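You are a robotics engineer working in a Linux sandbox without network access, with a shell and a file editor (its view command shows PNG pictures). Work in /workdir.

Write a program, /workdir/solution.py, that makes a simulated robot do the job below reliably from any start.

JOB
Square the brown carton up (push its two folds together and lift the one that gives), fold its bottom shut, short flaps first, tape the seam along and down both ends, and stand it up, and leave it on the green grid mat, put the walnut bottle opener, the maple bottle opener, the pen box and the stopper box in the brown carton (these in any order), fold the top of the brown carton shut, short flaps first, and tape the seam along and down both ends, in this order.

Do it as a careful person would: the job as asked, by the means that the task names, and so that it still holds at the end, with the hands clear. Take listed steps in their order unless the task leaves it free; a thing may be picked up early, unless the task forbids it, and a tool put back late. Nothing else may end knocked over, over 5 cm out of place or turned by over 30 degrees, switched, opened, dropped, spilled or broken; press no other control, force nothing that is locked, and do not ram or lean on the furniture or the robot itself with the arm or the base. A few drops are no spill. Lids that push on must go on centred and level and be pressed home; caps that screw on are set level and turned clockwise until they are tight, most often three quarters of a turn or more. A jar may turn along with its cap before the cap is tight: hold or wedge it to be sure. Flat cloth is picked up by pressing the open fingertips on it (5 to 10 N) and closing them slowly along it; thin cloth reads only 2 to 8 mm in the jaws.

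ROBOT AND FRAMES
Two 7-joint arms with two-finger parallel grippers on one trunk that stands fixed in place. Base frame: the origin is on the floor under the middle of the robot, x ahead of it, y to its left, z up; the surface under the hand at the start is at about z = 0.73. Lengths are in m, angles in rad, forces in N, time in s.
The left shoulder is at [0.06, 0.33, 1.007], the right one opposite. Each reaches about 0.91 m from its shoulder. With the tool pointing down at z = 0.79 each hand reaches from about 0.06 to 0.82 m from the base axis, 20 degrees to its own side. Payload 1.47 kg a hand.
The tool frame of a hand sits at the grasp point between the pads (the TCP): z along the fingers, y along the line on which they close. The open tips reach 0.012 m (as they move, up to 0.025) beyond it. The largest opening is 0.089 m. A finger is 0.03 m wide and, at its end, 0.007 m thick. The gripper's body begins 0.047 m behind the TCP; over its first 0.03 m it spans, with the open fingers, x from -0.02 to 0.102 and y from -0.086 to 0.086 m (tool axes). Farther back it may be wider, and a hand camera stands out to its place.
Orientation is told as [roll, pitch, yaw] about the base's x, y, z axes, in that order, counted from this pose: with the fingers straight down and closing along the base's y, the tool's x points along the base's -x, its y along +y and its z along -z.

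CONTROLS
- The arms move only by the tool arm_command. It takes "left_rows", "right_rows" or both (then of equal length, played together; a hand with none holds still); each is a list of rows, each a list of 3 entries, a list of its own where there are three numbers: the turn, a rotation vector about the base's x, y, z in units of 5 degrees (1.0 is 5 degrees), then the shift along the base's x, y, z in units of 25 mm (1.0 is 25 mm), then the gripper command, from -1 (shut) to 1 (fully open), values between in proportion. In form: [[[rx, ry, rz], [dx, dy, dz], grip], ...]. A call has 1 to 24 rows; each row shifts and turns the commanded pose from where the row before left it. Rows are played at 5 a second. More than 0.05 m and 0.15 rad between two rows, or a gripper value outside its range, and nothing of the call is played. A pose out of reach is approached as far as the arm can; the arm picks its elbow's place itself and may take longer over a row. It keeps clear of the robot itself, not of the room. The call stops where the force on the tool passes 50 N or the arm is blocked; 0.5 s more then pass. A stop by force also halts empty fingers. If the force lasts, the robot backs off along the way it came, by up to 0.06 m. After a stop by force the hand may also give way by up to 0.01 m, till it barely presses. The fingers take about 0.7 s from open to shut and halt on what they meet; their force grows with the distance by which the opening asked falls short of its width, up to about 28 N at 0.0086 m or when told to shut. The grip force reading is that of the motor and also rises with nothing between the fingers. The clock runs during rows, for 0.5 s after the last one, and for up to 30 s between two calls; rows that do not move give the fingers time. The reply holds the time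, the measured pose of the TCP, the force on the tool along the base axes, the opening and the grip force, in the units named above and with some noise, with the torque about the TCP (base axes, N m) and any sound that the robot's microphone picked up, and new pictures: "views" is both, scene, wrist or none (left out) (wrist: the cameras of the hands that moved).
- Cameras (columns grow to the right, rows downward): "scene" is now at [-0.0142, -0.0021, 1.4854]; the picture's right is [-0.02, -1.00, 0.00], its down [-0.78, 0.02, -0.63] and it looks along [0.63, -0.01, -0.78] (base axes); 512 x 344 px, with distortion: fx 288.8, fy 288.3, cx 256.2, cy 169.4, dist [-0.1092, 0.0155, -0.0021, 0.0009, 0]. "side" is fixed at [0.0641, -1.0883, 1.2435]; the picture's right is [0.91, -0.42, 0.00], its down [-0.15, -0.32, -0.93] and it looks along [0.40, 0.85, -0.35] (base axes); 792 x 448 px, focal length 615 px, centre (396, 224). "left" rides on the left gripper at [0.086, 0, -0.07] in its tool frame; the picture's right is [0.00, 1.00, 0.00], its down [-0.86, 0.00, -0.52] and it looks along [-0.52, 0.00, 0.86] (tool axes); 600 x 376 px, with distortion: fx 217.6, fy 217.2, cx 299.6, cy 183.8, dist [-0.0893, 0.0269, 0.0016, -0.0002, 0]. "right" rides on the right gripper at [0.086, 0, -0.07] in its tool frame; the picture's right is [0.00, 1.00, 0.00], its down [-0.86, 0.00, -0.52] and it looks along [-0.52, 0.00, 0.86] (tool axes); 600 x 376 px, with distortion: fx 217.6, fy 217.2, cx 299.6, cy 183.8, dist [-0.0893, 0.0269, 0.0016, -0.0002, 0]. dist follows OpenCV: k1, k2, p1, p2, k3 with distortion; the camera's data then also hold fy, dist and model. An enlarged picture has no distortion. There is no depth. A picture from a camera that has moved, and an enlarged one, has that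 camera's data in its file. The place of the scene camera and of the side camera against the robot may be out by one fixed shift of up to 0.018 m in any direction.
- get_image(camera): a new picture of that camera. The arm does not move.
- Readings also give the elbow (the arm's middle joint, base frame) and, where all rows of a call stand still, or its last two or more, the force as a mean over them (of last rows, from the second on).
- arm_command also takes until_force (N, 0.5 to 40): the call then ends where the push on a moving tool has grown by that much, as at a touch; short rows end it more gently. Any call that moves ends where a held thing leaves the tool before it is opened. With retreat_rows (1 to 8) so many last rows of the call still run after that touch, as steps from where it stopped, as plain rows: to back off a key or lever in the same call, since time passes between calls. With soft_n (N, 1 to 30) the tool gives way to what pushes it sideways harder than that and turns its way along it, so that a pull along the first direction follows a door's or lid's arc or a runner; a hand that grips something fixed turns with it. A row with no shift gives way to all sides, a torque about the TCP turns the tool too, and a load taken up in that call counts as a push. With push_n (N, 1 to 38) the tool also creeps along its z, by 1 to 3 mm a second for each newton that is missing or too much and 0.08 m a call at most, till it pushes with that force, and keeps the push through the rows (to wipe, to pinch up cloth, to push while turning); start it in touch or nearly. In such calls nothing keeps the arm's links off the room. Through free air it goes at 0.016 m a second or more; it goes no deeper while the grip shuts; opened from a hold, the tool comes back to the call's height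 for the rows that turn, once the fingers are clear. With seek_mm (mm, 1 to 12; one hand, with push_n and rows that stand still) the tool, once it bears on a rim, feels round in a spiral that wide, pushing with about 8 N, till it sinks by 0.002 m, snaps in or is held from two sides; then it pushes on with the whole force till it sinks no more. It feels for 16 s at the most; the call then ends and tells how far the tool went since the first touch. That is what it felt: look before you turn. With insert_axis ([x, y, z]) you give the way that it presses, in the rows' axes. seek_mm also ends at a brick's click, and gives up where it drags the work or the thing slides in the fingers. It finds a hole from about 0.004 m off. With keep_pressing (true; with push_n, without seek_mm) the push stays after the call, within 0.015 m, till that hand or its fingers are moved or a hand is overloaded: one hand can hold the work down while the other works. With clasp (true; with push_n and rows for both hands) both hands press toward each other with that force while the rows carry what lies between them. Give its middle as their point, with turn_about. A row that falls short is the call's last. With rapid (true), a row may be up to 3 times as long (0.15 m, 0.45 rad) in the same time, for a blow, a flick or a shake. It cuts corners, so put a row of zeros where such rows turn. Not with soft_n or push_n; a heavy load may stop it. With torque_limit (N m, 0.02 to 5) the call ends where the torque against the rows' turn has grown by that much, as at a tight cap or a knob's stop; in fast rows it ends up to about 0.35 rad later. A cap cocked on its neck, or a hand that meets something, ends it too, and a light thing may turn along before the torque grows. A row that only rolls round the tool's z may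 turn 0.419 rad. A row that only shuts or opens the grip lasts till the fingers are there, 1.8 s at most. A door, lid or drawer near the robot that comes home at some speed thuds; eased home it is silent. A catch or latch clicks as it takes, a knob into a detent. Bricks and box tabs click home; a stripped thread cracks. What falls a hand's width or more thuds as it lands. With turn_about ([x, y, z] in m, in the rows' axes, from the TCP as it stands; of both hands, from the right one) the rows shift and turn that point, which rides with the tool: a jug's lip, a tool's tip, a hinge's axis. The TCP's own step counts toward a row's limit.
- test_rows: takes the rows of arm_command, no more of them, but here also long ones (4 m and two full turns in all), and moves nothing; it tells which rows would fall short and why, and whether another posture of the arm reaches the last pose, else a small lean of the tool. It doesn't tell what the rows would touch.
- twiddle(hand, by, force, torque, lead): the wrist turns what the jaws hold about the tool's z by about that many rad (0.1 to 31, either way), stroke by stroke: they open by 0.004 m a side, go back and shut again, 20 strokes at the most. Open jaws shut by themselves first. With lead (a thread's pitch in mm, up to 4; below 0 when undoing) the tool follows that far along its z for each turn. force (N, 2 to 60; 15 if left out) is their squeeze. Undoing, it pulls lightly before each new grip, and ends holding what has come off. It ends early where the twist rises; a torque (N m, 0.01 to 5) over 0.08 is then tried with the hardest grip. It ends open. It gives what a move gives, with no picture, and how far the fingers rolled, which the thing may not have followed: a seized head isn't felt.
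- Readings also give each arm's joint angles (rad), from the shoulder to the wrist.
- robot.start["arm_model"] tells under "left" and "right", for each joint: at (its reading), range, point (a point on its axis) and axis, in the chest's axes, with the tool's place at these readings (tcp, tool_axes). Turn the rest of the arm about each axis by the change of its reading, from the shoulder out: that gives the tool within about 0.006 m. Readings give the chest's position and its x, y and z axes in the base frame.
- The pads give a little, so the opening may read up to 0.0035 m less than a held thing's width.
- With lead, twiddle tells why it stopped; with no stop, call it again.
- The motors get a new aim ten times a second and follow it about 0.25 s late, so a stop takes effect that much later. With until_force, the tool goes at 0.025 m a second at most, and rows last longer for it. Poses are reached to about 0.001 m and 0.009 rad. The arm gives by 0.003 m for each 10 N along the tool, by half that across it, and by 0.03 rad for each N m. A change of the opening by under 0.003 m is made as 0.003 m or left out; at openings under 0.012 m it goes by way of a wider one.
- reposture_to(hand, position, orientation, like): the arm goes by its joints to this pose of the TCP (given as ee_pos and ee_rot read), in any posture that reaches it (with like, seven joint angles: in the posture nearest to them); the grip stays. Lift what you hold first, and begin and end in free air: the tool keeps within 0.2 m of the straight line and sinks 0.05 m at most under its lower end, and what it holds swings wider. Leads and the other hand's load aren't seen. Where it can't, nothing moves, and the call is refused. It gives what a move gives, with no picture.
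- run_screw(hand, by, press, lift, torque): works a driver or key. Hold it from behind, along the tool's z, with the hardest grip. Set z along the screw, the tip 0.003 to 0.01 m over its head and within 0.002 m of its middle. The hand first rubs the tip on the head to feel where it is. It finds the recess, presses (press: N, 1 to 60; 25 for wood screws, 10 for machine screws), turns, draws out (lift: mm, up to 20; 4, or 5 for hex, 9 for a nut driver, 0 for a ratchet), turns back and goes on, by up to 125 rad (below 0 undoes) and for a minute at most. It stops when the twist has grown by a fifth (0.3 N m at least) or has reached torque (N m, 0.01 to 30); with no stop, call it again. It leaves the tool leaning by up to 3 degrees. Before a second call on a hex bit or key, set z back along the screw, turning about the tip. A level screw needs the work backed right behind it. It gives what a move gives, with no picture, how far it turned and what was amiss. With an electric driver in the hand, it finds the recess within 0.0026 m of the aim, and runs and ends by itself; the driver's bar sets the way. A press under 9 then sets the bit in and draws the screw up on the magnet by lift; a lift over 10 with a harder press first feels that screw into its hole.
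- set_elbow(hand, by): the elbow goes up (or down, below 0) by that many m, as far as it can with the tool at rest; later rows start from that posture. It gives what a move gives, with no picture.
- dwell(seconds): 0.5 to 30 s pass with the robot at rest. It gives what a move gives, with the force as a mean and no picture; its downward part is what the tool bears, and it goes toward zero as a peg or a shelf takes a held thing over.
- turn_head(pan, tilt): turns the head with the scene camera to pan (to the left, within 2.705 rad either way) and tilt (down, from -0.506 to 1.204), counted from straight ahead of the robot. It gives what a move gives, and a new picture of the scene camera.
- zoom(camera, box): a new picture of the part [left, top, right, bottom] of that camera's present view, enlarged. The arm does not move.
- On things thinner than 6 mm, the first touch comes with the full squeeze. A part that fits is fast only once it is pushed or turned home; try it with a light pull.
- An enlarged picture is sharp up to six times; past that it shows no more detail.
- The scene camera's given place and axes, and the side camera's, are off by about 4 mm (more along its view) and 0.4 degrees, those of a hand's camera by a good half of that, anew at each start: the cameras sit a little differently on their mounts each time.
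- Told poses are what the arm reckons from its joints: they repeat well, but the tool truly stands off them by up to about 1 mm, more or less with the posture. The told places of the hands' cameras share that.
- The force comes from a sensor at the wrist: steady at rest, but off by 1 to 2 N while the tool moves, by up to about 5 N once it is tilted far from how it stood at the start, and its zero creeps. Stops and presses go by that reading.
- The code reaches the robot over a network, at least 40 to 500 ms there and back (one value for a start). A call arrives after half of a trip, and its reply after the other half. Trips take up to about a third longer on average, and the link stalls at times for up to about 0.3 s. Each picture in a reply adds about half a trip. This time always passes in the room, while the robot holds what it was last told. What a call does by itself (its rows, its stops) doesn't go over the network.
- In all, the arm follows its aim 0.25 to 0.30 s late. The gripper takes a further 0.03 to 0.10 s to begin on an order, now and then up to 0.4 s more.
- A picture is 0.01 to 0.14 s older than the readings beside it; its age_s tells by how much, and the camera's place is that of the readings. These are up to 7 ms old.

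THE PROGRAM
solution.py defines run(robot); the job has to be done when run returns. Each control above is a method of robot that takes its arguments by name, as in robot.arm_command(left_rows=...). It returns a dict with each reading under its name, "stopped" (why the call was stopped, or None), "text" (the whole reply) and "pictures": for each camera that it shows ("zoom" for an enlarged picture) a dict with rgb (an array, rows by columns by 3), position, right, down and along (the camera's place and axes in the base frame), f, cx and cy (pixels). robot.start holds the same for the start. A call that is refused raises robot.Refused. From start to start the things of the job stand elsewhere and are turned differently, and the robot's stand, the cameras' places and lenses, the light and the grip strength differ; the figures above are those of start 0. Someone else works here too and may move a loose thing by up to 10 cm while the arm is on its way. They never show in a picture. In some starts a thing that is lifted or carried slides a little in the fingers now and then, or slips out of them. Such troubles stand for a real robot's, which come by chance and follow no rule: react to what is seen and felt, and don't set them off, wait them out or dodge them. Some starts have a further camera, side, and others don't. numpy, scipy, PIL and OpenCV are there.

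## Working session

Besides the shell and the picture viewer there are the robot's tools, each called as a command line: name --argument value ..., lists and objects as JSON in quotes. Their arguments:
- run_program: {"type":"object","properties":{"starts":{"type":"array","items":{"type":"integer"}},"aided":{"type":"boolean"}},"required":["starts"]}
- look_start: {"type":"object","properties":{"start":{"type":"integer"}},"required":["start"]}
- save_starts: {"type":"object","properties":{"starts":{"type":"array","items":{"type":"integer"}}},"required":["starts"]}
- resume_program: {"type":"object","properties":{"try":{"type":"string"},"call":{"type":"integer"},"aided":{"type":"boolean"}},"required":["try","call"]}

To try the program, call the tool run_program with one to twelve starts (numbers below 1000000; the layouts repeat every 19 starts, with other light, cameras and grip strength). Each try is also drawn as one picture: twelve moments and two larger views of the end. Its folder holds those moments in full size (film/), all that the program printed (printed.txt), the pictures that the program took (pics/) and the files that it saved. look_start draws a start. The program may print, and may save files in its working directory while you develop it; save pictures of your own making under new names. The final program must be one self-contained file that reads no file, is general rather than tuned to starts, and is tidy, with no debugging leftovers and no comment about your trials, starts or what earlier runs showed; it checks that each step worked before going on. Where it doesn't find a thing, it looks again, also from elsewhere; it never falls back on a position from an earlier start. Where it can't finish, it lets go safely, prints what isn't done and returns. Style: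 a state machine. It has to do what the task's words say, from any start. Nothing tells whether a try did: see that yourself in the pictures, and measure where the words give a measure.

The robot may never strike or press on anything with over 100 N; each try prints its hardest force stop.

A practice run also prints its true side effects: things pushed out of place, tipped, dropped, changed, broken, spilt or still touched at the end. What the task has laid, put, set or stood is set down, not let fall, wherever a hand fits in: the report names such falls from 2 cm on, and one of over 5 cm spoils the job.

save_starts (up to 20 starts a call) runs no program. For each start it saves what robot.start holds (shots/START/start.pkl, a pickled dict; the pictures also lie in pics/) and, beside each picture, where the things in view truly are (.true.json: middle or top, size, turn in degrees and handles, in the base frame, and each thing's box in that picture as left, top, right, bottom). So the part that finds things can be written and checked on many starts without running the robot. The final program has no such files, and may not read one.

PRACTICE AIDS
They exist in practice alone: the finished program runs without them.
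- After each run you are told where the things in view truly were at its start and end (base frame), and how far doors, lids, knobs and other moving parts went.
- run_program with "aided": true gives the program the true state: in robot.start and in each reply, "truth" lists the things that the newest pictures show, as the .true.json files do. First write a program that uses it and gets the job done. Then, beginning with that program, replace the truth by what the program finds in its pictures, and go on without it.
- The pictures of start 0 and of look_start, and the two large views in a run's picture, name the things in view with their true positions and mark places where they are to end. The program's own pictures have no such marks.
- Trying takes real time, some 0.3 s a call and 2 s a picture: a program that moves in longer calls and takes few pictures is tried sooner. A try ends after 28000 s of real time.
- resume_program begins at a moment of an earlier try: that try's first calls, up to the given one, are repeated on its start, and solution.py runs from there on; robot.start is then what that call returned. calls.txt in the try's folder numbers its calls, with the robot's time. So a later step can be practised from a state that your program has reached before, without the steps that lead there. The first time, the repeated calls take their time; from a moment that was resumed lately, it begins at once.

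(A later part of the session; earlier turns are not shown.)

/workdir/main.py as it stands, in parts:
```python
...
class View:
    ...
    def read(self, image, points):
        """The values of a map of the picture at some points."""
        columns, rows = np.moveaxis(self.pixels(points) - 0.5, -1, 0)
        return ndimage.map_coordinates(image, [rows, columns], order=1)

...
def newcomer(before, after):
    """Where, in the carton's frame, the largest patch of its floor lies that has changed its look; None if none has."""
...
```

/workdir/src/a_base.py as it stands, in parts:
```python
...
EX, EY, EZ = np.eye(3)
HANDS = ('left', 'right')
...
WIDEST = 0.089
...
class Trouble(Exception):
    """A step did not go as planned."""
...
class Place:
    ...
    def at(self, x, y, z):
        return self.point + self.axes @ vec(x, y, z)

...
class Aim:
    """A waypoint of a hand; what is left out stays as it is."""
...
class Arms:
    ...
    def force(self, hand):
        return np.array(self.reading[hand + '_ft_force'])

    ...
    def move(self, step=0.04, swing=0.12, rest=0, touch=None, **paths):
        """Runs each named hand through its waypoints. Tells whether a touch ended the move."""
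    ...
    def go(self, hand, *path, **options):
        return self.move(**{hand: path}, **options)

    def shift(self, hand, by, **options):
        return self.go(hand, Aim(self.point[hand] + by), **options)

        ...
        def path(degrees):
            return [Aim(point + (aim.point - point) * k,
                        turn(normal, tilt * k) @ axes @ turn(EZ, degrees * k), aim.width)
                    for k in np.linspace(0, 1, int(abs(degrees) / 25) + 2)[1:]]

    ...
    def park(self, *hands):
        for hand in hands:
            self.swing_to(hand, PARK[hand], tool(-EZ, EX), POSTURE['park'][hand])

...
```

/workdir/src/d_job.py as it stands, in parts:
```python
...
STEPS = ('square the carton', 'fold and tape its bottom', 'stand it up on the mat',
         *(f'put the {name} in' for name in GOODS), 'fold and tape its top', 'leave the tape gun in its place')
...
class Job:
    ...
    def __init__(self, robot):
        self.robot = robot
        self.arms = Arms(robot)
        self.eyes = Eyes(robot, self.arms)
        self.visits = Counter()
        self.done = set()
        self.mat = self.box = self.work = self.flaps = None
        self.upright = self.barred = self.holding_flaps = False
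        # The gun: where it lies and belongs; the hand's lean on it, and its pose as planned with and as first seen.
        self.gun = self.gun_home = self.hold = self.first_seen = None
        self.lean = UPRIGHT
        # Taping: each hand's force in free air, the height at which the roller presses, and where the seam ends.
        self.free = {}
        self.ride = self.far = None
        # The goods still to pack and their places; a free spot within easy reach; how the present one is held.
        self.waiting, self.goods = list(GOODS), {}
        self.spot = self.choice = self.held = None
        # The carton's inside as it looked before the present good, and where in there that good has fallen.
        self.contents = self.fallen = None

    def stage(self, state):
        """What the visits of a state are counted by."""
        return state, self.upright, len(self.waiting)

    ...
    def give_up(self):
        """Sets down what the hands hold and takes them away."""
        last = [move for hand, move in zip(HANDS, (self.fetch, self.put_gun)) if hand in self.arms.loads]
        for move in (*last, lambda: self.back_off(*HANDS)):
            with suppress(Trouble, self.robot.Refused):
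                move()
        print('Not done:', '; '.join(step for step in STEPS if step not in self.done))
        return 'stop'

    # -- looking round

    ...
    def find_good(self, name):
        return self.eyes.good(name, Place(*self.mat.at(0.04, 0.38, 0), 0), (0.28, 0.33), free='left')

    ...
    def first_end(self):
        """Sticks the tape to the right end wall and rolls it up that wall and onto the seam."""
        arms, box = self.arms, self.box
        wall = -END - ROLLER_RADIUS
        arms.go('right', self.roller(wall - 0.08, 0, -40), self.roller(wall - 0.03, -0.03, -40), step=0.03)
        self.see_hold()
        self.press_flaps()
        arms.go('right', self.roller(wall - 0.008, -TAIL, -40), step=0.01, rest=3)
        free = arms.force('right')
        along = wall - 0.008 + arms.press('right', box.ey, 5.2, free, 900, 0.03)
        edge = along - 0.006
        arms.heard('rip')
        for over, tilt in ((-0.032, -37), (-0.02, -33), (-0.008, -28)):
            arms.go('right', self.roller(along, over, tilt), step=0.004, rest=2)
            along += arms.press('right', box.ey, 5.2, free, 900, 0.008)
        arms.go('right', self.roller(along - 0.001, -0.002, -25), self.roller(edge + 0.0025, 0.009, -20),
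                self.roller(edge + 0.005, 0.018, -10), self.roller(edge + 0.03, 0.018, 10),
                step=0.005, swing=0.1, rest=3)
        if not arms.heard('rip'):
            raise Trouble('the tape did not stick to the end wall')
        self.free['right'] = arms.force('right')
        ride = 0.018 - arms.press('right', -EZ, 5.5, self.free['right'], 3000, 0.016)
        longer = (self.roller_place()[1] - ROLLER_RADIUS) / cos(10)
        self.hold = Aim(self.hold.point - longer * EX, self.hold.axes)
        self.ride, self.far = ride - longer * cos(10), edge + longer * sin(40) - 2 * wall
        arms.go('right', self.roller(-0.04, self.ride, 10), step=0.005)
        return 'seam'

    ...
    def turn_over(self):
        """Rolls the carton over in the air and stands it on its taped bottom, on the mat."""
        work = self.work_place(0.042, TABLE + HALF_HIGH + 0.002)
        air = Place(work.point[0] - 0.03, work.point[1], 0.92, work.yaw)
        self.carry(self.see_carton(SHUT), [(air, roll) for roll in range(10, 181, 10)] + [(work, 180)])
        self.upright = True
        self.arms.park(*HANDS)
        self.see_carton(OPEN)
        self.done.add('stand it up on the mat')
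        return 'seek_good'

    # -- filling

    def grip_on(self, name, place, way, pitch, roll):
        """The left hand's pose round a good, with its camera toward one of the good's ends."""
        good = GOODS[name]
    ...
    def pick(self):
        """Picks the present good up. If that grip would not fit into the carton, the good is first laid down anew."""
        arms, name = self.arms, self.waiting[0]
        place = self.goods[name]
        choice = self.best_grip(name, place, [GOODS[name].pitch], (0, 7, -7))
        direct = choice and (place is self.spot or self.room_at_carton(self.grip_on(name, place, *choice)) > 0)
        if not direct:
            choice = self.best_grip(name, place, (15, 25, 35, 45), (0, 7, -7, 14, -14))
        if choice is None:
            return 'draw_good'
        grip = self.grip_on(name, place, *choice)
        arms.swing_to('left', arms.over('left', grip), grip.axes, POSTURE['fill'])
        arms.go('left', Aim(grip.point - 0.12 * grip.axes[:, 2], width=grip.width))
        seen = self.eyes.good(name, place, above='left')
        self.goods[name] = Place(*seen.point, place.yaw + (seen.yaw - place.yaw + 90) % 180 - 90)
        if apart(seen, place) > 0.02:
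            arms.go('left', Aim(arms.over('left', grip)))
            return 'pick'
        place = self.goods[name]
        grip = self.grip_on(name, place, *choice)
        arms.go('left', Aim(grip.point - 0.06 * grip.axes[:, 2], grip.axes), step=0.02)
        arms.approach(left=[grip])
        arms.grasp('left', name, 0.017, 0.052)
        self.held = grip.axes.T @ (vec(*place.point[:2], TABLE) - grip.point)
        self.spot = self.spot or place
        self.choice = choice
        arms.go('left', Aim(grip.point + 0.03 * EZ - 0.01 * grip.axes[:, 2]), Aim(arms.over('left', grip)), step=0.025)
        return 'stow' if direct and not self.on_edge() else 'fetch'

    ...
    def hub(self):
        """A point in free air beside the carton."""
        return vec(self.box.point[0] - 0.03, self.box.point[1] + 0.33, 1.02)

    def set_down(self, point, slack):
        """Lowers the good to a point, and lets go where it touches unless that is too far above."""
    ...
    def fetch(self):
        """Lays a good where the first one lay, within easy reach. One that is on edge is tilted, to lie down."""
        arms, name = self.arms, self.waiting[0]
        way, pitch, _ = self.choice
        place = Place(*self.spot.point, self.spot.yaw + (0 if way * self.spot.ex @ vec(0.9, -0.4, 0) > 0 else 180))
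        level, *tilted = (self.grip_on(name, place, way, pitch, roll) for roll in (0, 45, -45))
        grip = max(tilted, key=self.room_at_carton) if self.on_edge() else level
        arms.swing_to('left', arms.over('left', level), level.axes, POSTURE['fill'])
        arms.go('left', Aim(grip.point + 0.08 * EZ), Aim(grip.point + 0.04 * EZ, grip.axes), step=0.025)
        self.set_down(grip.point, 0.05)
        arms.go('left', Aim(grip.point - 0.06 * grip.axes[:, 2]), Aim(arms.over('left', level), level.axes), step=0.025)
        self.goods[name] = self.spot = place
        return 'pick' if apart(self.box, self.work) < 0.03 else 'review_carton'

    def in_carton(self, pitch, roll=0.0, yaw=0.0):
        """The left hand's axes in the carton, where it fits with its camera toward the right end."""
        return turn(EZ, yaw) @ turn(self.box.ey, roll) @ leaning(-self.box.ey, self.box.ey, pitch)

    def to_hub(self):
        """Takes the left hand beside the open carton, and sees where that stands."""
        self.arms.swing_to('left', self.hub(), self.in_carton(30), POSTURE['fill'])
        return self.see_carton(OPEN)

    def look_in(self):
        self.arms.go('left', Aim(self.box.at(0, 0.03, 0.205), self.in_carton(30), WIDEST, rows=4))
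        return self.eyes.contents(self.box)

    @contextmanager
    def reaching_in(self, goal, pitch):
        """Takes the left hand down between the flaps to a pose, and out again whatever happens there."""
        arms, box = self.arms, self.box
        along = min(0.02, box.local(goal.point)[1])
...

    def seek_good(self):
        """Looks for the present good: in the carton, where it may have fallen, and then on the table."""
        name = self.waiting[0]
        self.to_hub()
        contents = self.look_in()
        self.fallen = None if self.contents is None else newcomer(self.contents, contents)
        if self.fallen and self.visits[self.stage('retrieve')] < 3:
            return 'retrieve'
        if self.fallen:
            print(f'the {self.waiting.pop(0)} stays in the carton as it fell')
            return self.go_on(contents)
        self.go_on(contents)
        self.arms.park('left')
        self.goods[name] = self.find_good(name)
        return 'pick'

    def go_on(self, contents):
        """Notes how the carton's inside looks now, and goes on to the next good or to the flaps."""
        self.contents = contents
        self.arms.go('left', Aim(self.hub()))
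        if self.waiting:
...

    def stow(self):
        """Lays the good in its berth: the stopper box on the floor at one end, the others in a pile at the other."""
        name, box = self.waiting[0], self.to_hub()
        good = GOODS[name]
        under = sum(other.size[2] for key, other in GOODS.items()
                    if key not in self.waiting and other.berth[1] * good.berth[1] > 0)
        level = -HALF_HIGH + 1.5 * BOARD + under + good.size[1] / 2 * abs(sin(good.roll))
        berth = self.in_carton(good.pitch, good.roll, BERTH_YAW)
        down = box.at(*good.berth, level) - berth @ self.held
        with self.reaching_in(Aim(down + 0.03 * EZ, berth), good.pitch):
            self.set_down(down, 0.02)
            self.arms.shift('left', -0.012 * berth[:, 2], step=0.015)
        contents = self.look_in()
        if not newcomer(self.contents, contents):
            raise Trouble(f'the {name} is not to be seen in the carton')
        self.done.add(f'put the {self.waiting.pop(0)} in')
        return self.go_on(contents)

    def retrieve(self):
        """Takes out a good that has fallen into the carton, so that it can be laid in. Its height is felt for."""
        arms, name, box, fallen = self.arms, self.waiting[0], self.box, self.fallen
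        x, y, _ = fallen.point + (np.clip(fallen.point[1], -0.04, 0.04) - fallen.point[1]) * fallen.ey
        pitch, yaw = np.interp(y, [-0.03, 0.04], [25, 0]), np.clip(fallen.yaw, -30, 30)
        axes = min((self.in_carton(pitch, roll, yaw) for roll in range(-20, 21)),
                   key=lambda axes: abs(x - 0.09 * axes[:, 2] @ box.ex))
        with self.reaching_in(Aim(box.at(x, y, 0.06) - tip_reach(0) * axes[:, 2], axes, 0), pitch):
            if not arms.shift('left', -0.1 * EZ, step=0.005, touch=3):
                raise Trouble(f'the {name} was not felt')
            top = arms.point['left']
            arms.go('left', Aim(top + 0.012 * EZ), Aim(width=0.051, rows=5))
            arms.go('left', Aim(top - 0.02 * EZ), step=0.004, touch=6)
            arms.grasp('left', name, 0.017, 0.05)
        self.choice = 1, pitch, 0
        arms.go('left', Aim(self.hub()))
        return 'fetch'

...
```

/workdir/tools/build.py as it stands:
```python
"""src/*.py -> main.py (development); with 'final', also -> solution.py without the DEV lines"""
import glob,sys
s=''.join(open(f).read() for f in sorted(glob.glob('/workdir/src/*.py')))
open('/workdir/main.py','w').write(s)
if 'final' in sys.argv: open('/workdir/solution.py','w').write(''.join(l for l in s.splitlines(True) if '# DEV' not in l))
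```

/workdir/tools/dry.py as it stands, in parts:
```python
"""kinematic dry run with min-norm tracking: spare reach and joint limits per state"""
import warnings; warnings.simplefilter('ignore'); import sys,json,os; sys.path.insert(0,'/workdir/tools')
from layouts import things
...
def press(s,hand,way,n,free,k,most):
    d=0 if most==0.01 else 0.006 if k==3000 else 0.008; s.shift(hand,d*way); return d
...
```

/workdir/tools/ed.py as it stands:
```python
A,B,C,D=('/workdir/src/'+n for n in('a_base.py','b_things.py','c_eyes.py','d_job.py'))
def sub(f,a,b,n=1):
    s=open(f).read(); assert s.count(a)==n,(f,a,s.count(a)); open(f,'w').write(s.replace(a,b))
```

```bash
cd /workdir && grep -n "" runs/096_start225/log.txt | awk -F: '{print}' | sed -n 100,175p | cut -c1-230 | head -80
```

```text
100:== lift_gun
101:94 lift_gun:1507 t238 l15N R[0.487 -0.531 0.799] F[0.3 0.2 -3.7] w22  [tape in [-62, 16, 3]]
102:95 lift_gun:1511 t243 l15N R[0.589 -0.544 0.95] F[-0.1 0.5 -3.8] w22 
103:96 lift_gun:1511 t245 l15N R[0.623 -0.548 0.974] F[0.1 -0.1 -3.9] w22 
104:97 lift_gun:1513 t248 l15N R[0.625 -0.609 0.956] F[-0.1 0.8 -3.8] w22 q[-0.3 0.4 -0.2 2.3 0.1 -0.7 1.3] e[0.21 -0.38 1.26] 
105:   hold [-61.3 -17.7   1.4   1.5  -0.1] true [-61.   18.1   3.9] 0.2
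106:== first_end
107:99 first_end:1521 t252 l15N R[0.623 -0.451 1.005] F[0.2 0.1 -3.9] w22 rol -155.1 -31.4 -40 true -151.5 -40.3 x6.1  [tape in [-67, 18, 5]]
108:   hold [-61.5 -16.3  -0.3   1.   -0.3] true [-66.9  18.4   4.7] -1.6
109:101 first_end:1524 t254 l15N R[0.618 -0.43 0.992] F[0.2 0.2 -3.9] w22 !J6=-1.43 rol -133.5 -44.1 -40 true -129.5 -53.0 x4.0 
110:102 first_end:1526 t256 l15N R[0.617 -0.426 0.992] F[0.1 0.0 -3.8] w22 !J6=-1.43 rol -129.4 -44.9 -40 true -125.8 -53.3 x6.3 
111:103 first_end:1526 t257 l15N R[0.616 -0.424 0.993] F[1.0 -3.0 -3.3] w22 !J6=-1.42 rol -129.0 -46.1 -39 true -123.7 -52.3 x6.3 bb90 fb90 lb90 lw89 rb90 c[0.479, -0.167, 0.854] y-76.0 t90
112:104 first_end:1526 t259 l15N R[0.615 -0.423 0.993] F[1.2 -3.5 -3.6] w22 !J6=-1.42 rol -128.4 -45.9 -39 true -124.5 -54.1 x5.0 
113:105 first_end:1526 t260 l15N R[0.615 -0.422 0.994] F[1.1 -4.3 -3.6] w22 !J6=-1.42 rol -128.4 -46.8 -38 true -124.0 -55.7 x5.2 
114:106 first_end:1530 t262 l15N R[0.612 -0.414 1.013] F[1.1 -4.1 -3.4] w22 rol -127.4 -35.3 -36 true -124.9 -45.1 x6.5  heard: rip
115:107 first_end:1530 t265 l15N R[0.611 -0.404 1.034] F[0.8 -3.5 -3.8] w22 rol -126.8 -23.9 -32 true -125.0 -33.2 x6.2  heard: rip
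116:108 first_end:1531 t266 l15N R[0.61 -0.403 1.034] F[1.1 -4.6 -3.6] w22 rol -126.7 -24.2 -31 true -126.2 -34.6 x7.4 
117:109 first_end:1530 t269 l15N R[0.607 -0.389 1.057] F[1.0 -3.9 -3.3] w22 rol -125.6 -11.5 -27 true -123.3 -20.0 x4.2 
118:110 first_end:1532 t275 l15N R[0.587 -0.303 1.118] F[0.8 -1.2 -2.0] w22 rol -115.1 14.3 -3 true -114.8 5.6 x5.3  heard: rip
119:111 first_end:1532 t279 l15N R[0.573 -0.242 1.127] F[0.4 -0.6 3.4] w22 rol -97.4 19.0 10 true -100.7 10.3 x7.8  heard: rip
120:112 first_end:1538 t280 l15N R[0.572 -0.242 1.127] F[0.5 -0.3 4.7] w22 rol -97.1 19.0 10 true -100.5 10.3 x6.9 
121:113 first_end:1538 t282 l15N R[0.572 -0.242 1.127] F[0.3 -0.6 7.5] w22 rol -97.3 18.9 10 true -100.5 10.3 x6.9 
122:114 first_end:1538 t283 l14N R[0.572 -0.242 1.127] F[0.2 -0.5 7.5] w22 rol -97.4 18.9 10 true -100.5 10.3 x7.0 
123:115 first_end:1538 t284 l14N R[0.572 -0.242 1.127] F[0.2 -0.5 7.4] w22 rol -97.4 18.9 10 true -100.5 10.3 x6.9 
124:116 first_end:1538 t286 l14N R[0.572 -0.242 1.127] F[-0.2 -0.3 8.9] w22 rol -97.7 18.9 10 true -100.7 10.3 x7.9 
125:117 first_end:1542 t289 l14N R[0.558 -0.185 1.127] F[0.5 -1.1 8.4] w22 rol -40.8 12.1 10 true -43.4 10.0 x7.7  heard: rip, rip
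126:== seam
127:118 seam:1549 t291 L[0.534 -0.071 0.944] F[0.2 0.0 -0.3] w40 r9N bb90 fb90 lb90 lw89 rb90 c[0.478, -0.168, 0.854] y-76.0 t90
128:119 seam:1550 t294 L[0.469 0.192 1.155] F[0.0 -0.2 0.1] w45 r8N 
129:120 seam:1551 t296 L[0.55 0.33 1.2] F[-0.3 -0.8 -0.4] w45 q[0.0 0.1 -0.1 1.2 0.2 1.8 -1.4] e[0.15 0.33 1.29] r8N bb90 fb90 lb90 lw89 rb90 c[0.478, -0.167, 0.854] y-76.0 t90
130:121 seam:1553 t300 R[0.532 -0.074 1.112] F[0.2 -0.7 6.6] w22  heard: rip, rip, rip
131:122 seam:1555 t301 R[0.531 -0.073 1.112] F[0.0 -0.4 8.4] w22 
132:123 seam:1553 t305 R[0.505 0.032 1.078] F[0.0 -0.6 4.2] w22  heard: rip, rip
133:124 seam:1555 t307 R[0.504 0.032 1.077] F[-0.7 0.7 7.5] w22 
134:125 seam:1555 t308 R[0.504 0.033 1.076] F[-0.4 1.2 8.3] w22 
135:126 seam:1553 t312 R[0.483 0.123 1.023] F[0.3 -0.6 3.5] w23 !J6=-1.42  heard: rip, rip
136:127 seam:1555 t314 R[0.483 0.124 1.021] F[0.5 0.5 4.9] w23 !J6=-1.42 
137:128 seam:1555 t315 R[0.483 0.124 1.019] F[0.1 1.2 5.6] w23 !J6=-1.42 
138:129 seam:1555 t317 R[0.483 0.124 1.017] F[-0.3 1.3 5.6] w24 !J6=-1.42  [tape in [-67, 22, 4]]
139:130 seam:1555 t318 R[0.482 0.124 1.014] F[-0.1 1.0 5.7] w24 !J6=-1.42 
140:!! seam: the right hand found nothing to press on
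141:== leave_seam
142:132 leave_seam:1592 t320 R[0.486 0.111 1.04] F[0.3 -0.1 2.3] w23 
143:133 leave_seam:1597 t326 R[0.633 -0.55 1.045] F[0.4 0.2 -3.8] w22  [tape in [-68, 18, 4]] heard: snap
144:134 leave_seam:1597 t328 R[0.626 -0.608 0.955] F[0.2 0.4 -3.5] w22 
145:== put_gun
146:135 put_gun:1606 t330 R[0.533 -0.661 0.981] F[0.4 0.3 -3.9] w22 q[-0.4 0.1 -0.2 2.1 0.3 0.4 2.0] e[0.12 -0.37 1.3] 
147:136 put_gun:1606 t332 R[0.489 -0.532 0.959] F[0.4 0.2 -4.2] w22 q[-0.8 0.2 0.0 1.8 0.6 1.4 2.5] e[0.15 -0.41 1.28] 
148:137 put_gun:1607 t335 R[0.488 -0.532 0.808] F[0.7 0.0 -3.6] w22 
149:138 put_gun:1608 t339 R[0.496 -0.504 0.768] F[-0.1 0.4 -3.7] w22 !J7=2.97 
150:139 put_gun:1610 t340 R[0.498 -0.505 0.763] F[0.5 -0.1 0.4] w22 !J7=2.96 
151:140 put_gun:1611 t343 R[0.497 -0.505 0.763] F[-0.1 0.0 -0.1] w50 !J7=2.95  [tape at [566, -507, 759] y-16 t0]
152:141 put_gun:1612 t345 R[0.497 -0.504 0.832] F[0.3 0.4 0.1] w50 !J7=3.00 
153:142 find_gun_below:1425 t346 R[0.535 -0.515 0.909] F[0.3 0.4 -0.1] w89 !J7=3.02 
154:   see tape gun right 1 q81/46/35/29/39 n85 [0] err [0.8 0.3] 0.6 sh90
155:144 put_gun:1617 t350 R[0.496 -0.504 1.012] F[0.4 0.6 0.0] w89 !J7=3.05 
156:== check_tape
157:   see standing carton scene 1 q90 n264 [90, 90, 90, 90, 90] err [0.7 0.5] -0.1 sh90
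158:146 check_tape:1627 t356 L[0.507 0.036 1.004] F[-0.6 -0.2 -0.4] w45 q[0.3 -0.1 0.2 2.2 0.3 0.6 2.1] e[0.08 0.31 1.3] 
159:147 check_tape:1629 t358 L[0.507 0.036 1.004] F[-0.6 -0.1 -0.4] w89 
160:   tape left [1. 0.]
161:149 check_tape:1627 t361 R[0.598 -0.333 1.004] F[0.6 0.3 0.4] w89 q[-0.2 0.2 -0.0 1.8 0.5 1.2 0.9] e[0.16 -0.35 1.29] 
162:150 check_tape:1629 t362 R[0.598 -0.334 1.004] F[0.6 0.3 0.2] w89 
163:   tape right [1. 1.]
164:152 check_tape:1631 t364 L[0.488 0.113 1.044] F[-0.9 -0.3 -0.8] w89 R[0.617 -0.411 1.044] F[0.3 0.5 0.6] w89 
165:!! the tape does not cover the seam and both ends
166:153 check_tape:1634 t368 L[0.36 0.52 1.12] F[-0.6 0.1 -0.5] w89 q[-0.4 -0.4 -0.1 2.0 -0.1 1.6 -0.5] e[-0.0 0.31 1.3] 
167:154 check_tape:1634 t370 R[0.36 -0.56 1.12] F[0.3 0.1 0.1] w89 q[0.0 -0.4 -0.5 1.9 -0.2 1.6 -0.5] e[-0.01 -0.36 1.29] 
168:== shut
169:   see standing carton scene 1 q77/90 n264 [90, 90, 90, 90, 90] err [0.6 0.5] -0.1 sh90
170:157 shut:1365 t377 L[0.535 -0.081 1.008] F[0.0 0.0 -0.5] w89 
171:158 shut:1367 t382 L[0.534 -0.073 0.932] F[-1.3 1.6 8.8] w41 bb90 fb90 lb90 lw89 rb90 c[0.479, -0.167, 0.854] y-76.0 t90
172:159 press_flaps:1374 t384 L[0.536 -0.073 0.932] F[-2.5 4.3 14.3] w40 bb90 fb90 lb90 lw89 rb90 c[0.48, -0.167, 0.854] y-76.0 t90
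173:== take_gun
174:160 take_gun:1438 t385 l15N R[0.454 -0.507 1.05] F[0.2 0.7 0.8] w89 
175:161 take_gun:1439 t390 l13N R[0.504 -0.507 0.922] F[-0.1 0.1 0.1] w89 !J7=3.01 q[-0.0 0.1 -0.4 2.1 0.0 1.0 3.0] e[0.13 -0.35 1.3] 
```

```bash
cd /workdir && cat > tmp/f1.py <<'E'
import re,glob,numpy as np
for f in sorted(glob.glob('/workdir/runs/09[456]_*/log.txt')):
    L=open(f).read().split('\n'); o=[]
    a=b=None
    for i,l in enumerate(L):
        m=re.match(r'\d+ first_end:(\d+).* R\[.*?\] F\[(.*?)\].* rol (\S+) (\S+) (\S+)(?: true (\S+) (\S+))?',l)
        if not m: continue
        n=int(m[1]); F=np.array(m[2].split(),float)
        if n==1524: a=F
        if n==1532: b=F; t=m[7]
        if n==1542: o.append(f'{a} {np.round(b-a,1)} true {t} end {np.round(F-a,1)}')
    print(f.split('/')[-2],' | '.join(o))
E
python3 tmp/f1.py
```

```text
094_start200 [-0.2  0.1 -4.1] [0.3 0.  0.1] true 15.2 end [ 0.3 -0.7  7. ] | [-0.3  0.2 -3.9] [ 0.4 -0.1 -0.2] true 17.2 end [ 0.3 -0.8  6.5]
094_start201 [-0.1 -0.2 -4.9] [ 0.3  0.1 -0.1] true 17.2 end [ 0.5 -0.5  7. ] | [-0.4  0.4 -4.9] [0.1 0.  0.1] true 15.4 end [ 0.5 -0.7  7. ]
094_start202 [ 0.1  0.5 -4.4] [-0.1  0.3  0. ] true 17.2 end [ 0.2 -0.7  6.5] | [ 0.   1.2 -4.6] [-0.2  0.2 -0.2] true 18.3 end [ 0.1 -0.5  6.9]
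094_start203 [-1.1  0.8 -3.6] [-0.1  0.2  0.3] true 16.5 end [ 0.1 -0.8  7.1] | [-1.4  1.1 -3.8] [ 0.  -0.1 -0.2] true 15.2 end [-0.3 -1.1  7.1]
094_start204 [-0.3 -0.1 -3.9] [-0.3  0.   0. ] true 16.5 end [ 0.  -0.9  7.7] | [-0.4 -0.1 -3.9] [ 0.2 -0.1  0. ] true 16.2 end [ 0.2 -0.7  6.7]
094_start205 [-0.8  1.  -3.4] [ 0.4 -0.1  0. ] true 17.3 end [ 0.4 -1.   7.1] | [-0.8  1.  -3.2] [ 0.5 -0.1 -0.5] true 17.5 end [ 0.3 -0.7  7. ]
094_start206 [ 0.  -0.3 -4.1] [-0.2  0.1  0. ] true 18.2 end [ 0.3 -0.7  7.1] | [ 0.2 -0.7 -4.1] [ 0.   0.2 -0.2] true 16.5 end [ 0.2 -0.6  6.9]
094_start207 [ 0.4 -2.6 -5.6] [0.2 0.2 0.1] true 17.2 end [ 0.3 -0.9  7.1] | [ 0.1 -2.3 -5.6] [0.2 0.  0.2] true 17.2 end [ 0.6 -0.9  6.4]
094_start208 [-1.4  0.  -4.4] [-0.2 -0.2 -0.1] true 16.3 end [ 0.2 -1.1  6.9] | [-1.7  0.3 -4.5] [0.3 0.  0.2] true 16.2 end [ 0.5 -1.   7.4]
094_start209 [ 0.2 -0.3 -3.2] [-0.3 -0.3 -0.3] true 16.2 end [ 0.1 -1.2  7.1] | [-1.1  0.2 -3.9] [-0.1 -0.3  0.5] true 17.2 end [ 0.4 -1.   7.7]
094_start210 [-1.4 -1.3 -2.6] [-0.1  0.  -0.1] true 16.5 end [ 0.1 -0.6  6.9] | [-0.9 -0.8 -3. ] [ 0.2 -0.3  0.1] true 17.4 end [ 0.3 -0.8  7.2]
094_start211 [-1.4  1.5 -4.2] [-0.2 -0.3  0. ] true 17.2 end [ 0.4 -0.8  7.1] | [-1.7  0.8 -3.8] [ 0.1  0.2 -0.3] true 17.3 end [ 0.2 -0.5  6.6]
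095_start212 [ 0.  -0.3 -3.9] [ 0.5 -0.1 -0.2] true 15.5 end [ 0.2 -1.1  6.9] | [ 0.5 -0.1 -4.1] [0.1 0.  0.2] true 15.3 end [ 0.6 -0.9  6.8]
095_start213 [-1.5  0.  -2.6] [ 0.  -0.1 -0.2] true 17.2 end [ 0.3 -0.6  7.3] | [-1.6  0.1 -3.1] [ 0.1 -0.1  0.2] true 19.5 end [ 0.  -1.1  7.8]
095_start214 [-2.4 -0.3 -4.8] [ 0.  -0.2 -0.1] true 18.4 end [ 0.2 -0.8  7.8] | [-2.7 -0.1 -5. ] [ 0.2 -0.1 -0.1] true 16.4 end [ 0.2 -1.   7.9]
095_start215 [ 0.7  0.1 -4.8] [ 0.3 -0.1  0.3] true 16.6 end [ 0.4 -0.7  7. ] | [ 0.5  0.4 -4.9] [0.1 0.  0. ] true 15.5 end [ 0.3 -0.7  7.1]
095_start216 [ 0.  -0.3 -3.7] [ 0.   0.5 -0.2] true 16.2 end [ 0.4 -0.7  6.9] | [ 0.5 -0.7 -2.7] [-0.1  0.3  0.1] true 18.3 end [ 0.2 -0.4  6.7]
095_start217 [-0.1  2.2 -4.1] [-0.4 -0.5  0. ] true 18.3 end [ 0.  -1.   7.1] | [-0.7  1.8 -4.3] [ 0.1 -0.2 -0.9] true 18.2 end [ 0.1 -1.2  6.9]
095_start218 [ -3.   -1.5 -10.3] [0.2 0.3 0.1] true 17.3 end [ 0.4 -0.5  7. ] | [-2.7 -1.  -9.7] [-0.2 -0.1  0. ] true 18.2 end [-0.4 -0.8  7.4]
095_start219 [ 0.   0.7 -4.5] [ 0.2 -0.1  0.1] true 12.5 end [ 0.4 -0.6  7.4] | [-0.5  0.9 -4.2] [ 0.3 -0.3  0. ] true 16.3 end [ 0.5 -0.8  7.1]
095_start220 [ 0.9  0.5 -4.2] [-0.1  0.1 -0.1] true 17.5 end [ 0.2 -0.4  6.9] | [ 0.8  0.5 -4.7] [ 0.1 -0.1  0.5] true 15.3 end [ 0.5 -0.6  7.8]
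095_start221 [-0.2  0.  -4.2] [ 0.1 -0.2 -0.1] true 17.2 end [ 0.2 -1.   7.4] | [ 0.1 -0.7 -4. ] [-0.3  0.   0. ] true 17.3 end [ 0.6 -1.1  6.6]
095_start222 [-0.2  0.  -4.4] [ 0.1 -0.2 -0.2] true 18.2 end [ 0.1 -0.9  6.2] | [ 0.1  0.1 -4.4] [-0.1  0.1  0.2] true 18.5 end [ 0.2 -0.5  7.3]
095_start223 [ 0.1  2.  -3.9] [ 0.2 -0.2 -0.1] true 17.1 end [ 0.1 -0.9  6. ] | [-0.1  2.3 -4. ] [ 0.   0.  -0.2] true 15.2 end [ 0.  -0.7  7.1]
096_start224 [ 0.3 -0.2 -3.8] [ 0.1  0.  -0.2] true 17.3 end [ 0.  -0.7  7.6] | [ 0.2  0.  -4.2] [0.  0.3 0.3] true 17.3 end [ 0.  -0.8  7.2]
096_start225 [ 0.2  0.2 -3.9] [ 0.2 -0.8  7.3] true 10.3 end [ 0.3 -1.3 12.3] | [ 0.2  0.3 -3.8] [ 0.2 -0.1  0. ] true 15.2 end [ 0.6 -0.8  6.9] | [ 0.   0.3 -3.6] [-0.1  0.3  0. ] true 16.5 end [-0.1 -0.8  7.1]
096_start226 [ 0.1  2.4 -4.4] [ 0.  -0.1 -0.2] true 19.2 end [ 0.1 -0.8  7. ] | [ 0.6  2.8 -4.4] [-0.1 -0.5  0.1] true 19.2 end [-0.1 -1.3  7.1]
096_start227 [-0.2 -0.1 -4. ] [ 0.1 -0.2 -0.4] true 17.1 end [ 0.1 -1.   7. ] | [ 0.2  0.  -4.1] [ 0.1 -0.2  0. ] true 17.2 end [-0.2 -0.7  7.2]
096_start228 [-0.5 -0.5 -4.6] [-0.4  0.2  0.1] true 16.4 end [ 0.1 -0.8  7.1] | [-0.8  0.1 -4.7] [-0.2 -0.4  0.6] true 18.5 end [ 0.2 -1.3  7.3]
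096_start229 [ 0.2 -0.4 -6.3] [0.1 0.2 0.1] true 16.2 end [ 0.1 -0.8  7.1] | [ 0.2  0.  -6.1] [ 0.2  0.1 -0.2] true 16.5 end [ 0.4 -0.9  7.2]
096_start230 [-0.2  0.4 -3.8] [ 0.   0.1 -0.2] true 19.3 end [ 0.5 -0.6  6.9] | [-0.1  0.5 -3.9] [-0.1 -0.1  0.3] true 18.2 end [ 0.2 -0.7  7.1]
096_start231 [-0.5  0.3 -3.9] [ 0.1 -0.3  0. ] true 14.4 end [ 0.1 -1.1  6.6] | [-0.4 -0.4 -4.2] [-0.1  0.1 -0.2] true 16.2 end [ 0.1 -0.5  6.7]
096_start232 [ 1.5 -0.2 -3.8] [-0.1 -0.2 -0.8] true 16.4 end [-0.1 -1.1  6.7] | [ 1.4 -0.1 -4.2] [ 0.  -0.4  0.2] true 15.3 end [ 0.1 -1.1  7. ]
096_start233 [-0.5  0.9 -4.7] [0.1 0.2 0. ] true 18.5 end [ 0.3 -0.8  6.8] | [-0.4  1.4 -4.6] [ 0.  -0.1 -0.1] true 17.2 end [ 0.6 -0.7  6.9]
096_start234 [-0.3  3.6 -4.9] [-0.2  0.  -0.2] true 17.4 end [-0.1 -0.8  6.4] | [-0.5  3.4 -5.1] [ 0.   0.4 -0.2] true 16.5 end [ 0.3 -0.6  6.9]
096_start235 [ 0.7  0.4 -4.8] [-0.1 -0.4  0. ] true 18.1 end [ 0.4 -1.4  6.9] | [ 0.1 -0.4 -4.1] [ 0.4  0.  -0.2] true 18.2 end [ 0.5 -0.8  6.9]
```

```bash
cd /workdir && cp -r src tmp/src_096 && tools/py - <<'E'
import sys; sys.path.insert(0,'/workdir/tools')
from ed import *
sub(D,'''        free = arms.force('right')
        along = wall - 0.008 + arms.press''','''        free = self.free['right'] = arms.force('right')
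        along = wall - 0.008 + arms.press''')
sub(D,'''        self.free['right'] = arms.force('right')
        ride = 0.018 - arms.press('right', -EZ, 5.5, self.free['right'], 3000, 0.016)''','''        ride = 0.018 - arms.press('right', -EZ, 5.5, free, 3000, 0.016)''')
sub(D,'''        # The carton's inside as it looked before the present good, and where in there that good has fallen.
        self.contents = self.fallen = None
''','''        # Where the present good was last known to be; the carton's inside before it came, and its place in there.
        self.last_known = 'table'
        self.contents = self.inside = None
''')
sub(D,'''                move()
        print('Not done:', '; '.join(step for step in STEPS if step not in self.done))
        return 'stop'
''','''                move()
        return 'report'
''')
sub(D,'''        self.arms.park(*HANDS)
        print('The job is done.')
        return 'stop'
''','''        self.arms.park(*HANDS)
        return 'report'

    def report(self):
        """Tells what is not done."""
        left = [step for step in STEPS if step not in self.done]
        print('Not done: ' + '; '.join(left) if left else 'The job is done.')
        return 'stop'
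''')
sub(D,'''        self.spot = self.spot or place
        self.choice = choice
''','''        self.spot = self.spot or place
        self.choice, self.last_known = choice, 'hand'
''')
sub(D,'''        self.set_down(grip.point, 0.05)
''','''        self.set_down(grip.point, 0.05)
        self.last_known = 'table'
''')
sub(D,'''    def look_in(self):
        self.arms.go('left', Aim(self.box.at(0, 0.03, 0.205), self.in_carton(30), WIDEST, rows=4))
        return self.eyes.contents(self.box)
''','''    def look_in(self):
        """How the carton's inside looks from above."""
        box = self.to_hub()
        self.arms.go('left', Aim(box.at(0, 0.03, 0.205), self.in_carton(30), WIDEST, rows=4))
        contents = self.eyes.contents(box)
        self.arms.go('left', Aim(self.hub()))
        return contents
''')
s=open(D).read()
a=s.index('    def seek_good(self):'); b=s.index('    def stow(self):')
s=s[:a]+'''    def seek_good(self):
        """Sees whether the present good is in the carton, laid or fallen; if it is not, finds it on the table."""
        name, contents = self.waiting[0], self.look_in()
        self.inside = None if self.last_known == 'table' else newcomer(self.contents, contents)
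        if not self.inside:
            self.arms.park('left')
            self.goods[name] = self.find_good(name)
        elif self.last_known == 'carton':
            self.done.add(f'put the {self.waiting.pop(0)} in')
        elif self.visits[self.stage('retrieve')] < 3:
            return 'retrieve'
        else:
            print(f'the {self.waiting.pop(0)} stays in the carton as it fell')
        self.contents, self.last_known = contents, 'table'
        if self.waiting:
            return 'pick'
        self.arms.park('left')
        return 'short_flaps'

'''+s[b:]
open(D,'w').write(s)
sub(D,'''            self.set_down(down, 0.02)
            self.arms.shift('left', -0.012 * berth[:, 2], step=0.015)
        contents = self.look_in()
        if not newcomer(self.contents, contents):
            raise Trouble(f'the {name} is not to be seen in the carton')
        self.done.add(f'put the {self.waiting.pop(0)} in')
        return self.go_on(contents)
''','''            self.set_down(down, 0.02)
            self.last_known = 'carton'
            self.arms.shift('left', -0.012 * berth[:, 2], step=0.015)
        self.arms.go('left', Aim(self.hub()))
        return 'seek_good'
''')
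sub(D,"self.waiting[0], self.box, self.fallen","self.waiting[0], self.box, self.inside")
E
grep -n "fallen\|go_on" src/d_job.py; grep -h "patch" runs/09[1-6]_*/log.txt | awk '{print $2}' | sort -n | awk '{a[NR]=$1} END{print NR; for(i=1;i<=30;i++) printf "%s ",a[i]; print a[int(NR/2)],a[NR]}'; cat tools/dry.py | head -60
```

```text
929:        """Sees whether the present good is in the carton, laid or fallen; if it is not, finds it on the table."""
964:        """Takes out a good that has fallen into the carton, so that it can be laid in. Its height is felt for."""
965:        arms, name, box, fallen = self.arms, self.waiting[0], self.box, self.inside
966:        x, y, _ = fallen.point + (np.clip(fallen.point[1], -0.04, 0.04) - fallen.point[1]) * fallen.ey
967:        pitch, yaw = np.interp(y, [-0.03, 0.04], [25, 0]), np.clip(fallen.yaw, -30, 30)
293
0 0 0 0 0 0 0 0 0 0 0 0 0 0 0 0 0 0 0 0 0 0 0 0 0 0 0 0 0 0 1432 2284
"""kinematic dry run with min-norm tracking: spare reach and joint limits per state"""
import warnings; warnings.simplefilter('ignore'); import sys,json,os; sys.path.insert(0,'/workdir/tools')
from layouts import things
from plan import *
from dev import tplace
import dev
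class Fake:
    class Refused(Exception): pass
    def __init__(s,S,T):
        s.start=S; s.r={k:v for k,v in S.items() if k!='pictures'}; s.r.update(stopped=None,text='heard: rip snap',truth=list(T.values())); s.pose={h:(np.array(S[h+'_ee_pos']),HAND_DOWN) for h in HANDS}; s.q={h:np.array(S[h+'_joint angles']) for h in HANDS}; s.bad={}; s.state=''; s.n=0
    def where(s):
        fr=sys._getframe(1)
        while not isinstance(fr.f_locals.get('self'),M.Job): fr=fr.f_back
        return fr
    def note(s,k,v):
        fr=s.where(); J=fr.f_locals['self']; k=f"{s.state}{(J.waiting+['end'])[0][:3] if s.state in('stow','pick','fetch','seek_good') else '^'*J.upright}:{fr.f_lineno} {k}"; s.bad[k]=min(s.bad.get(k,9),v)
    def put(s,h,p,R,seed=None):
        s.pose[h]=p,R; sp=REACH-np.linalg.norm(p-WRIST*R[:,2]-CH[h].points[1])
        if sp<0.008: s.note(h[0]+'reach',sp)
        q=track(h,[Aim(p,R)],s.q[h],0.03)[-1] if seed is None else CH[h].solve(p,R,np.array(seed),ease=False)
        if q is None:
            if sp>0.008: s.note(h[0]+'STALL',0)
        else:
            s.q[h]=q; m=np.minimum(q-CH[h].low,CH[h].high-q)
            if m.min()<0.02: s.note(h[0]+f'J{m.argmin()+1}',m.min())
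        s.r[h+'_ee_pos']=p; s.r[h+'_ee_rot']=Rotation.from_matrix(R@HAND_DOWN).as_euler('xyz'); s.r[h+'_joint angles']=s.q[h]
    def arm_command(s,**k):
        fr=s.where(); J=fr.f_locals['self']
        for h in HANDS:
            p,R=s.pose[h]; rows=k.get(h+'_rows',[])
            for i,(t,d,g) in enumerate(rows):
                assert np.linalg.norm(d)<=2.0001 and np.linalg.norm(t)*5*DEG<=0.1501,(fr.f_lineno,t,d)
                p=p+np.array(d)*0.025; R=turn(t,5)@R
                if i%2==1 or i==len(rows)-1: s.put(h,p,R)
                s.r[h+'_gripper_width']=max((g+1)/2*WIDEST,{'left':0.04 if s.state in('pick','stow','fetch') else 0.003,'right':0.022 if s.state in('take_gun','lift_gun','first_end','seam','last_end','down_end','leave_seam','put_gun') else 0.003}[h])
            out=unit((s.pose[h][0]-s.pose[HANDS[h=='left']][0])); s.r[h+'_ft_force']=out*(s.n if s.state=='turn_over' else 0)
        s.n+=3*(s.state=='turn_over'); guard=False; f=sys._getframe(1)
        while f: guard|=f.f_code.co_name=='approach'; f=f.f_back
        s.r['stopped']='touch' if k.get('until_force',5) not in(5,12) and not guard else None
        return dict(s.r)
    def reposture_to(s,hand,position,orientation,like):
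        s.swings=getattr(s,'swings',0)+1; q0=s.q[hand]; s.put(hand,np.array(position),Rotation.from_euler('xyz',orientation).as_matrix()@HAND_DOWN,like); s.r['stopped']=None
        p=np.array([CH[hand].forward(q0+(s.q[hand]-q0)*k)[0] for k in np.linspace(0,1,11)]); a,b=p[0],p[-1]
        t=np.clip((p-a)@(b-a)/((b-a)@(b-a)+1e-9),0,1); d=np.linalg.norm(p-a-t[:,None]*(b-a),axis=1).max(); sink=min(a[2],b[2])-p[:,2].min()
        J=s.where().f_locals['self']; b=J.box
        if b is not None:
            lie=b.point[2]<0.74; top=(0.745 if s.state in('make_room','square') else 0.87) if lie else b.point[2]+(0.05 if s.state in('take_gun','lift_gun','put_gun','turn_over','finish','check_tape') and not(s.state=='turn_over' and J.upright) else 0.124)
            half=vec(0.125,0.2) if lie else vec(0.08,0.16 if b.shear<80 else 0.115); worst=9
            for k in np.linspace(0,1,15):
                t,R=CH[hand].forward(q0+(s.q[hand]-q0)*k)[:2]
                parts=[(0,0.04,0.015,0.012),(0,-0.04,0.015,0.012),(0,0.06,-0.055,0.025),(0,-0.06,-0.055,0.025),(0,0,-0.1,0.06),(0.085,0,-0.08,0.035),(0,0,-0.2,0.06)]
                if hand in J.arms.loads: parts+=[(-0.196,0.034,0,0.03),(-0.09,0,0,0.06),(0.1,0,0,0.015)] if hand=='right' else[(0.075,0,0.02,0.02),(-0.075,0,0.02,0.02)]
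                for x in parts:
                    w=t+R@x[:3]; o=np.r_[np.abs(b.local(w)[:2])-half,w[2]-top]; worst=min(worst,np.linalg.norm(np.maximum(o,0))-x[3],w[2]-x[3]-0.77)
            if worst<0.025: s.note(hand[0]+'CLOSE',worst)
        if d>0.2: s.note(hand[0]+'swing',0.2-d)
        if sink>0.05: s.note(hand[0]+'sink',0.05-sink)
        return dict(s.r)
def press(s,hand,way,n,free,k,most):
    d=0 if most==0.01 else 0.006 if k==3000 else 0.008; s.shift(hand,d*way); return d
```

```bash
cd /workdir && grep -h "patch" runs/09[1-6]_*/log.txt | awk '$2>0{print $2}' | sort -n | head -20 | tr '\n' ' '; echo; sed -n 60,100p tools/dry.py; python3 tools/build.py && python3 tools/dry.py 0 5 2>&1 | tail -8 | cut -c1-400; awk 'length>120' src/*.py
```

```text
42 43 46 51 61 205 297 324 400 1073 1100 1115 1128 1140 1142 1142 1144 1146 1147 1149 
    d=0 if most==0.01 else 0.006 if k==3000 else 0.008; s.shift(hand,d*way); return d
GUNS=json.load(open('/workdir/tools/guns.json'))
def dry(n):
    T=things(n); r=Fake(pickle.load(open(f'/workdir/shots/{n}/start.pkl','rb')),T); m=T['green grid mat']['top']; t=T['brown carton']
    class E:
        def __init__(s,*a): s.first=True
        def __getattr__(s,k): return lambda *a,**kw:None
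        def calibrate(s,v): return Place(*m,0)
        def good(s,name,guess,span=None,*a,**k): return tplace(T[name]) if span and span[0]>0.2 else guess
        def gun(s,*a,**k): return Place(*GUNS[str(n)])
        def lying_carton(s,guess,*a,**kk):
            if s.first: s.first=False; return Place(*t['centre'][:2],TABLE,t['yaw']+90,2)
            return guess
        def standing_carton(s,guess,*a,**k): return guess,np.array(a[0])
        def gun_in_hand(s): return np.zeros(5)
        def tape_shares(s,*a): return [1,1]
    os.chdir('/workdir/tmp'); spy=dev.Spy(r)
    M.newcomer=lambda *a:True; M.Eyes=E; M.Arms.press=press; M.print=lambda *a:None; j=spy.job=M.Job(spy); st='survey'; seq=[]
    try:
        while st!='stop':
            r.state=st; old=st; st=getattr(j,st)()
            if old==st=='make_room': st='square'; seq.append('drag')
            if st=='fetch': seq.append('fetch '+j.waiting[0][:3])
    except Trouble as e: seq.append(f'TROUBLE {r.state} {e}')
    print(n,np.round(j.box.point[:2],3),r.swings,seq,'; '.join(f'{k} {v:.3f}' for k,v in r.bad.items() if ' lJ' not in k and ' rJ' not in k or '-v' in sys.argv),flush=True)
if __name__=='__main__':
    for n in (list(map(int,[a for a in sys.argv[1:] if a!='-v'])) or range(19)): dry(n)
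0 [ 0.55 -0.15] 48 [] 
5 [ 0.55 -0.15] 48 [] 
```

```bash
cd /workdir && grep -H -A1 "patch" runs/0[789]*/log.txt | grep -A1 -E "patch ([1-9][0-9]{2})$" | cut -c1-150 | head -50
```

```text
runs/072_start101/log.txt:   patch 938
runs/072_start101/log.txt-== retrieve
--
runs/072_start101/log.txt:   patch 956
runs/072_start101/log.txt-== retrieve
--
runs/072_start101/log.txt:   patch 917
runs/072_start101/log.txt-!! the stopper box stays in the carton as it fell
--
runs/072_start101/log.txt:   patch 827
runs/072_start101/log.txt-== retrieve
--
runs/079_start158/log.txt:   patch 102
runs/079_start158/log.txt-258 go_on:1734 t568 L[0.511 0.178 1.021] F[-0.7 0.6 0.8] w89 
--
runs/079_start163/log.txt:   patch 109
runs/079_start163/log.txt-251 go_on:1734 t558 L[0.512 0.234 1.021] F[0.4 0.0 0.1] w89 
--
runs/096_start224/log.txt:   patch 297
runs/096_start224/log.txt-== retrieve
--
runs/096_start224/log.txt:   patch 324
runs/096_start224/log.txt-== retrieve
--
runs/096_start224/log.txt:   patch 400
runs/096_start224/log.txt-== retrieve
--
runs/096_start224/log.txt:   patch 205
runs/096_start224/log.txt-!! the pen box stays in the carton as it fell
```

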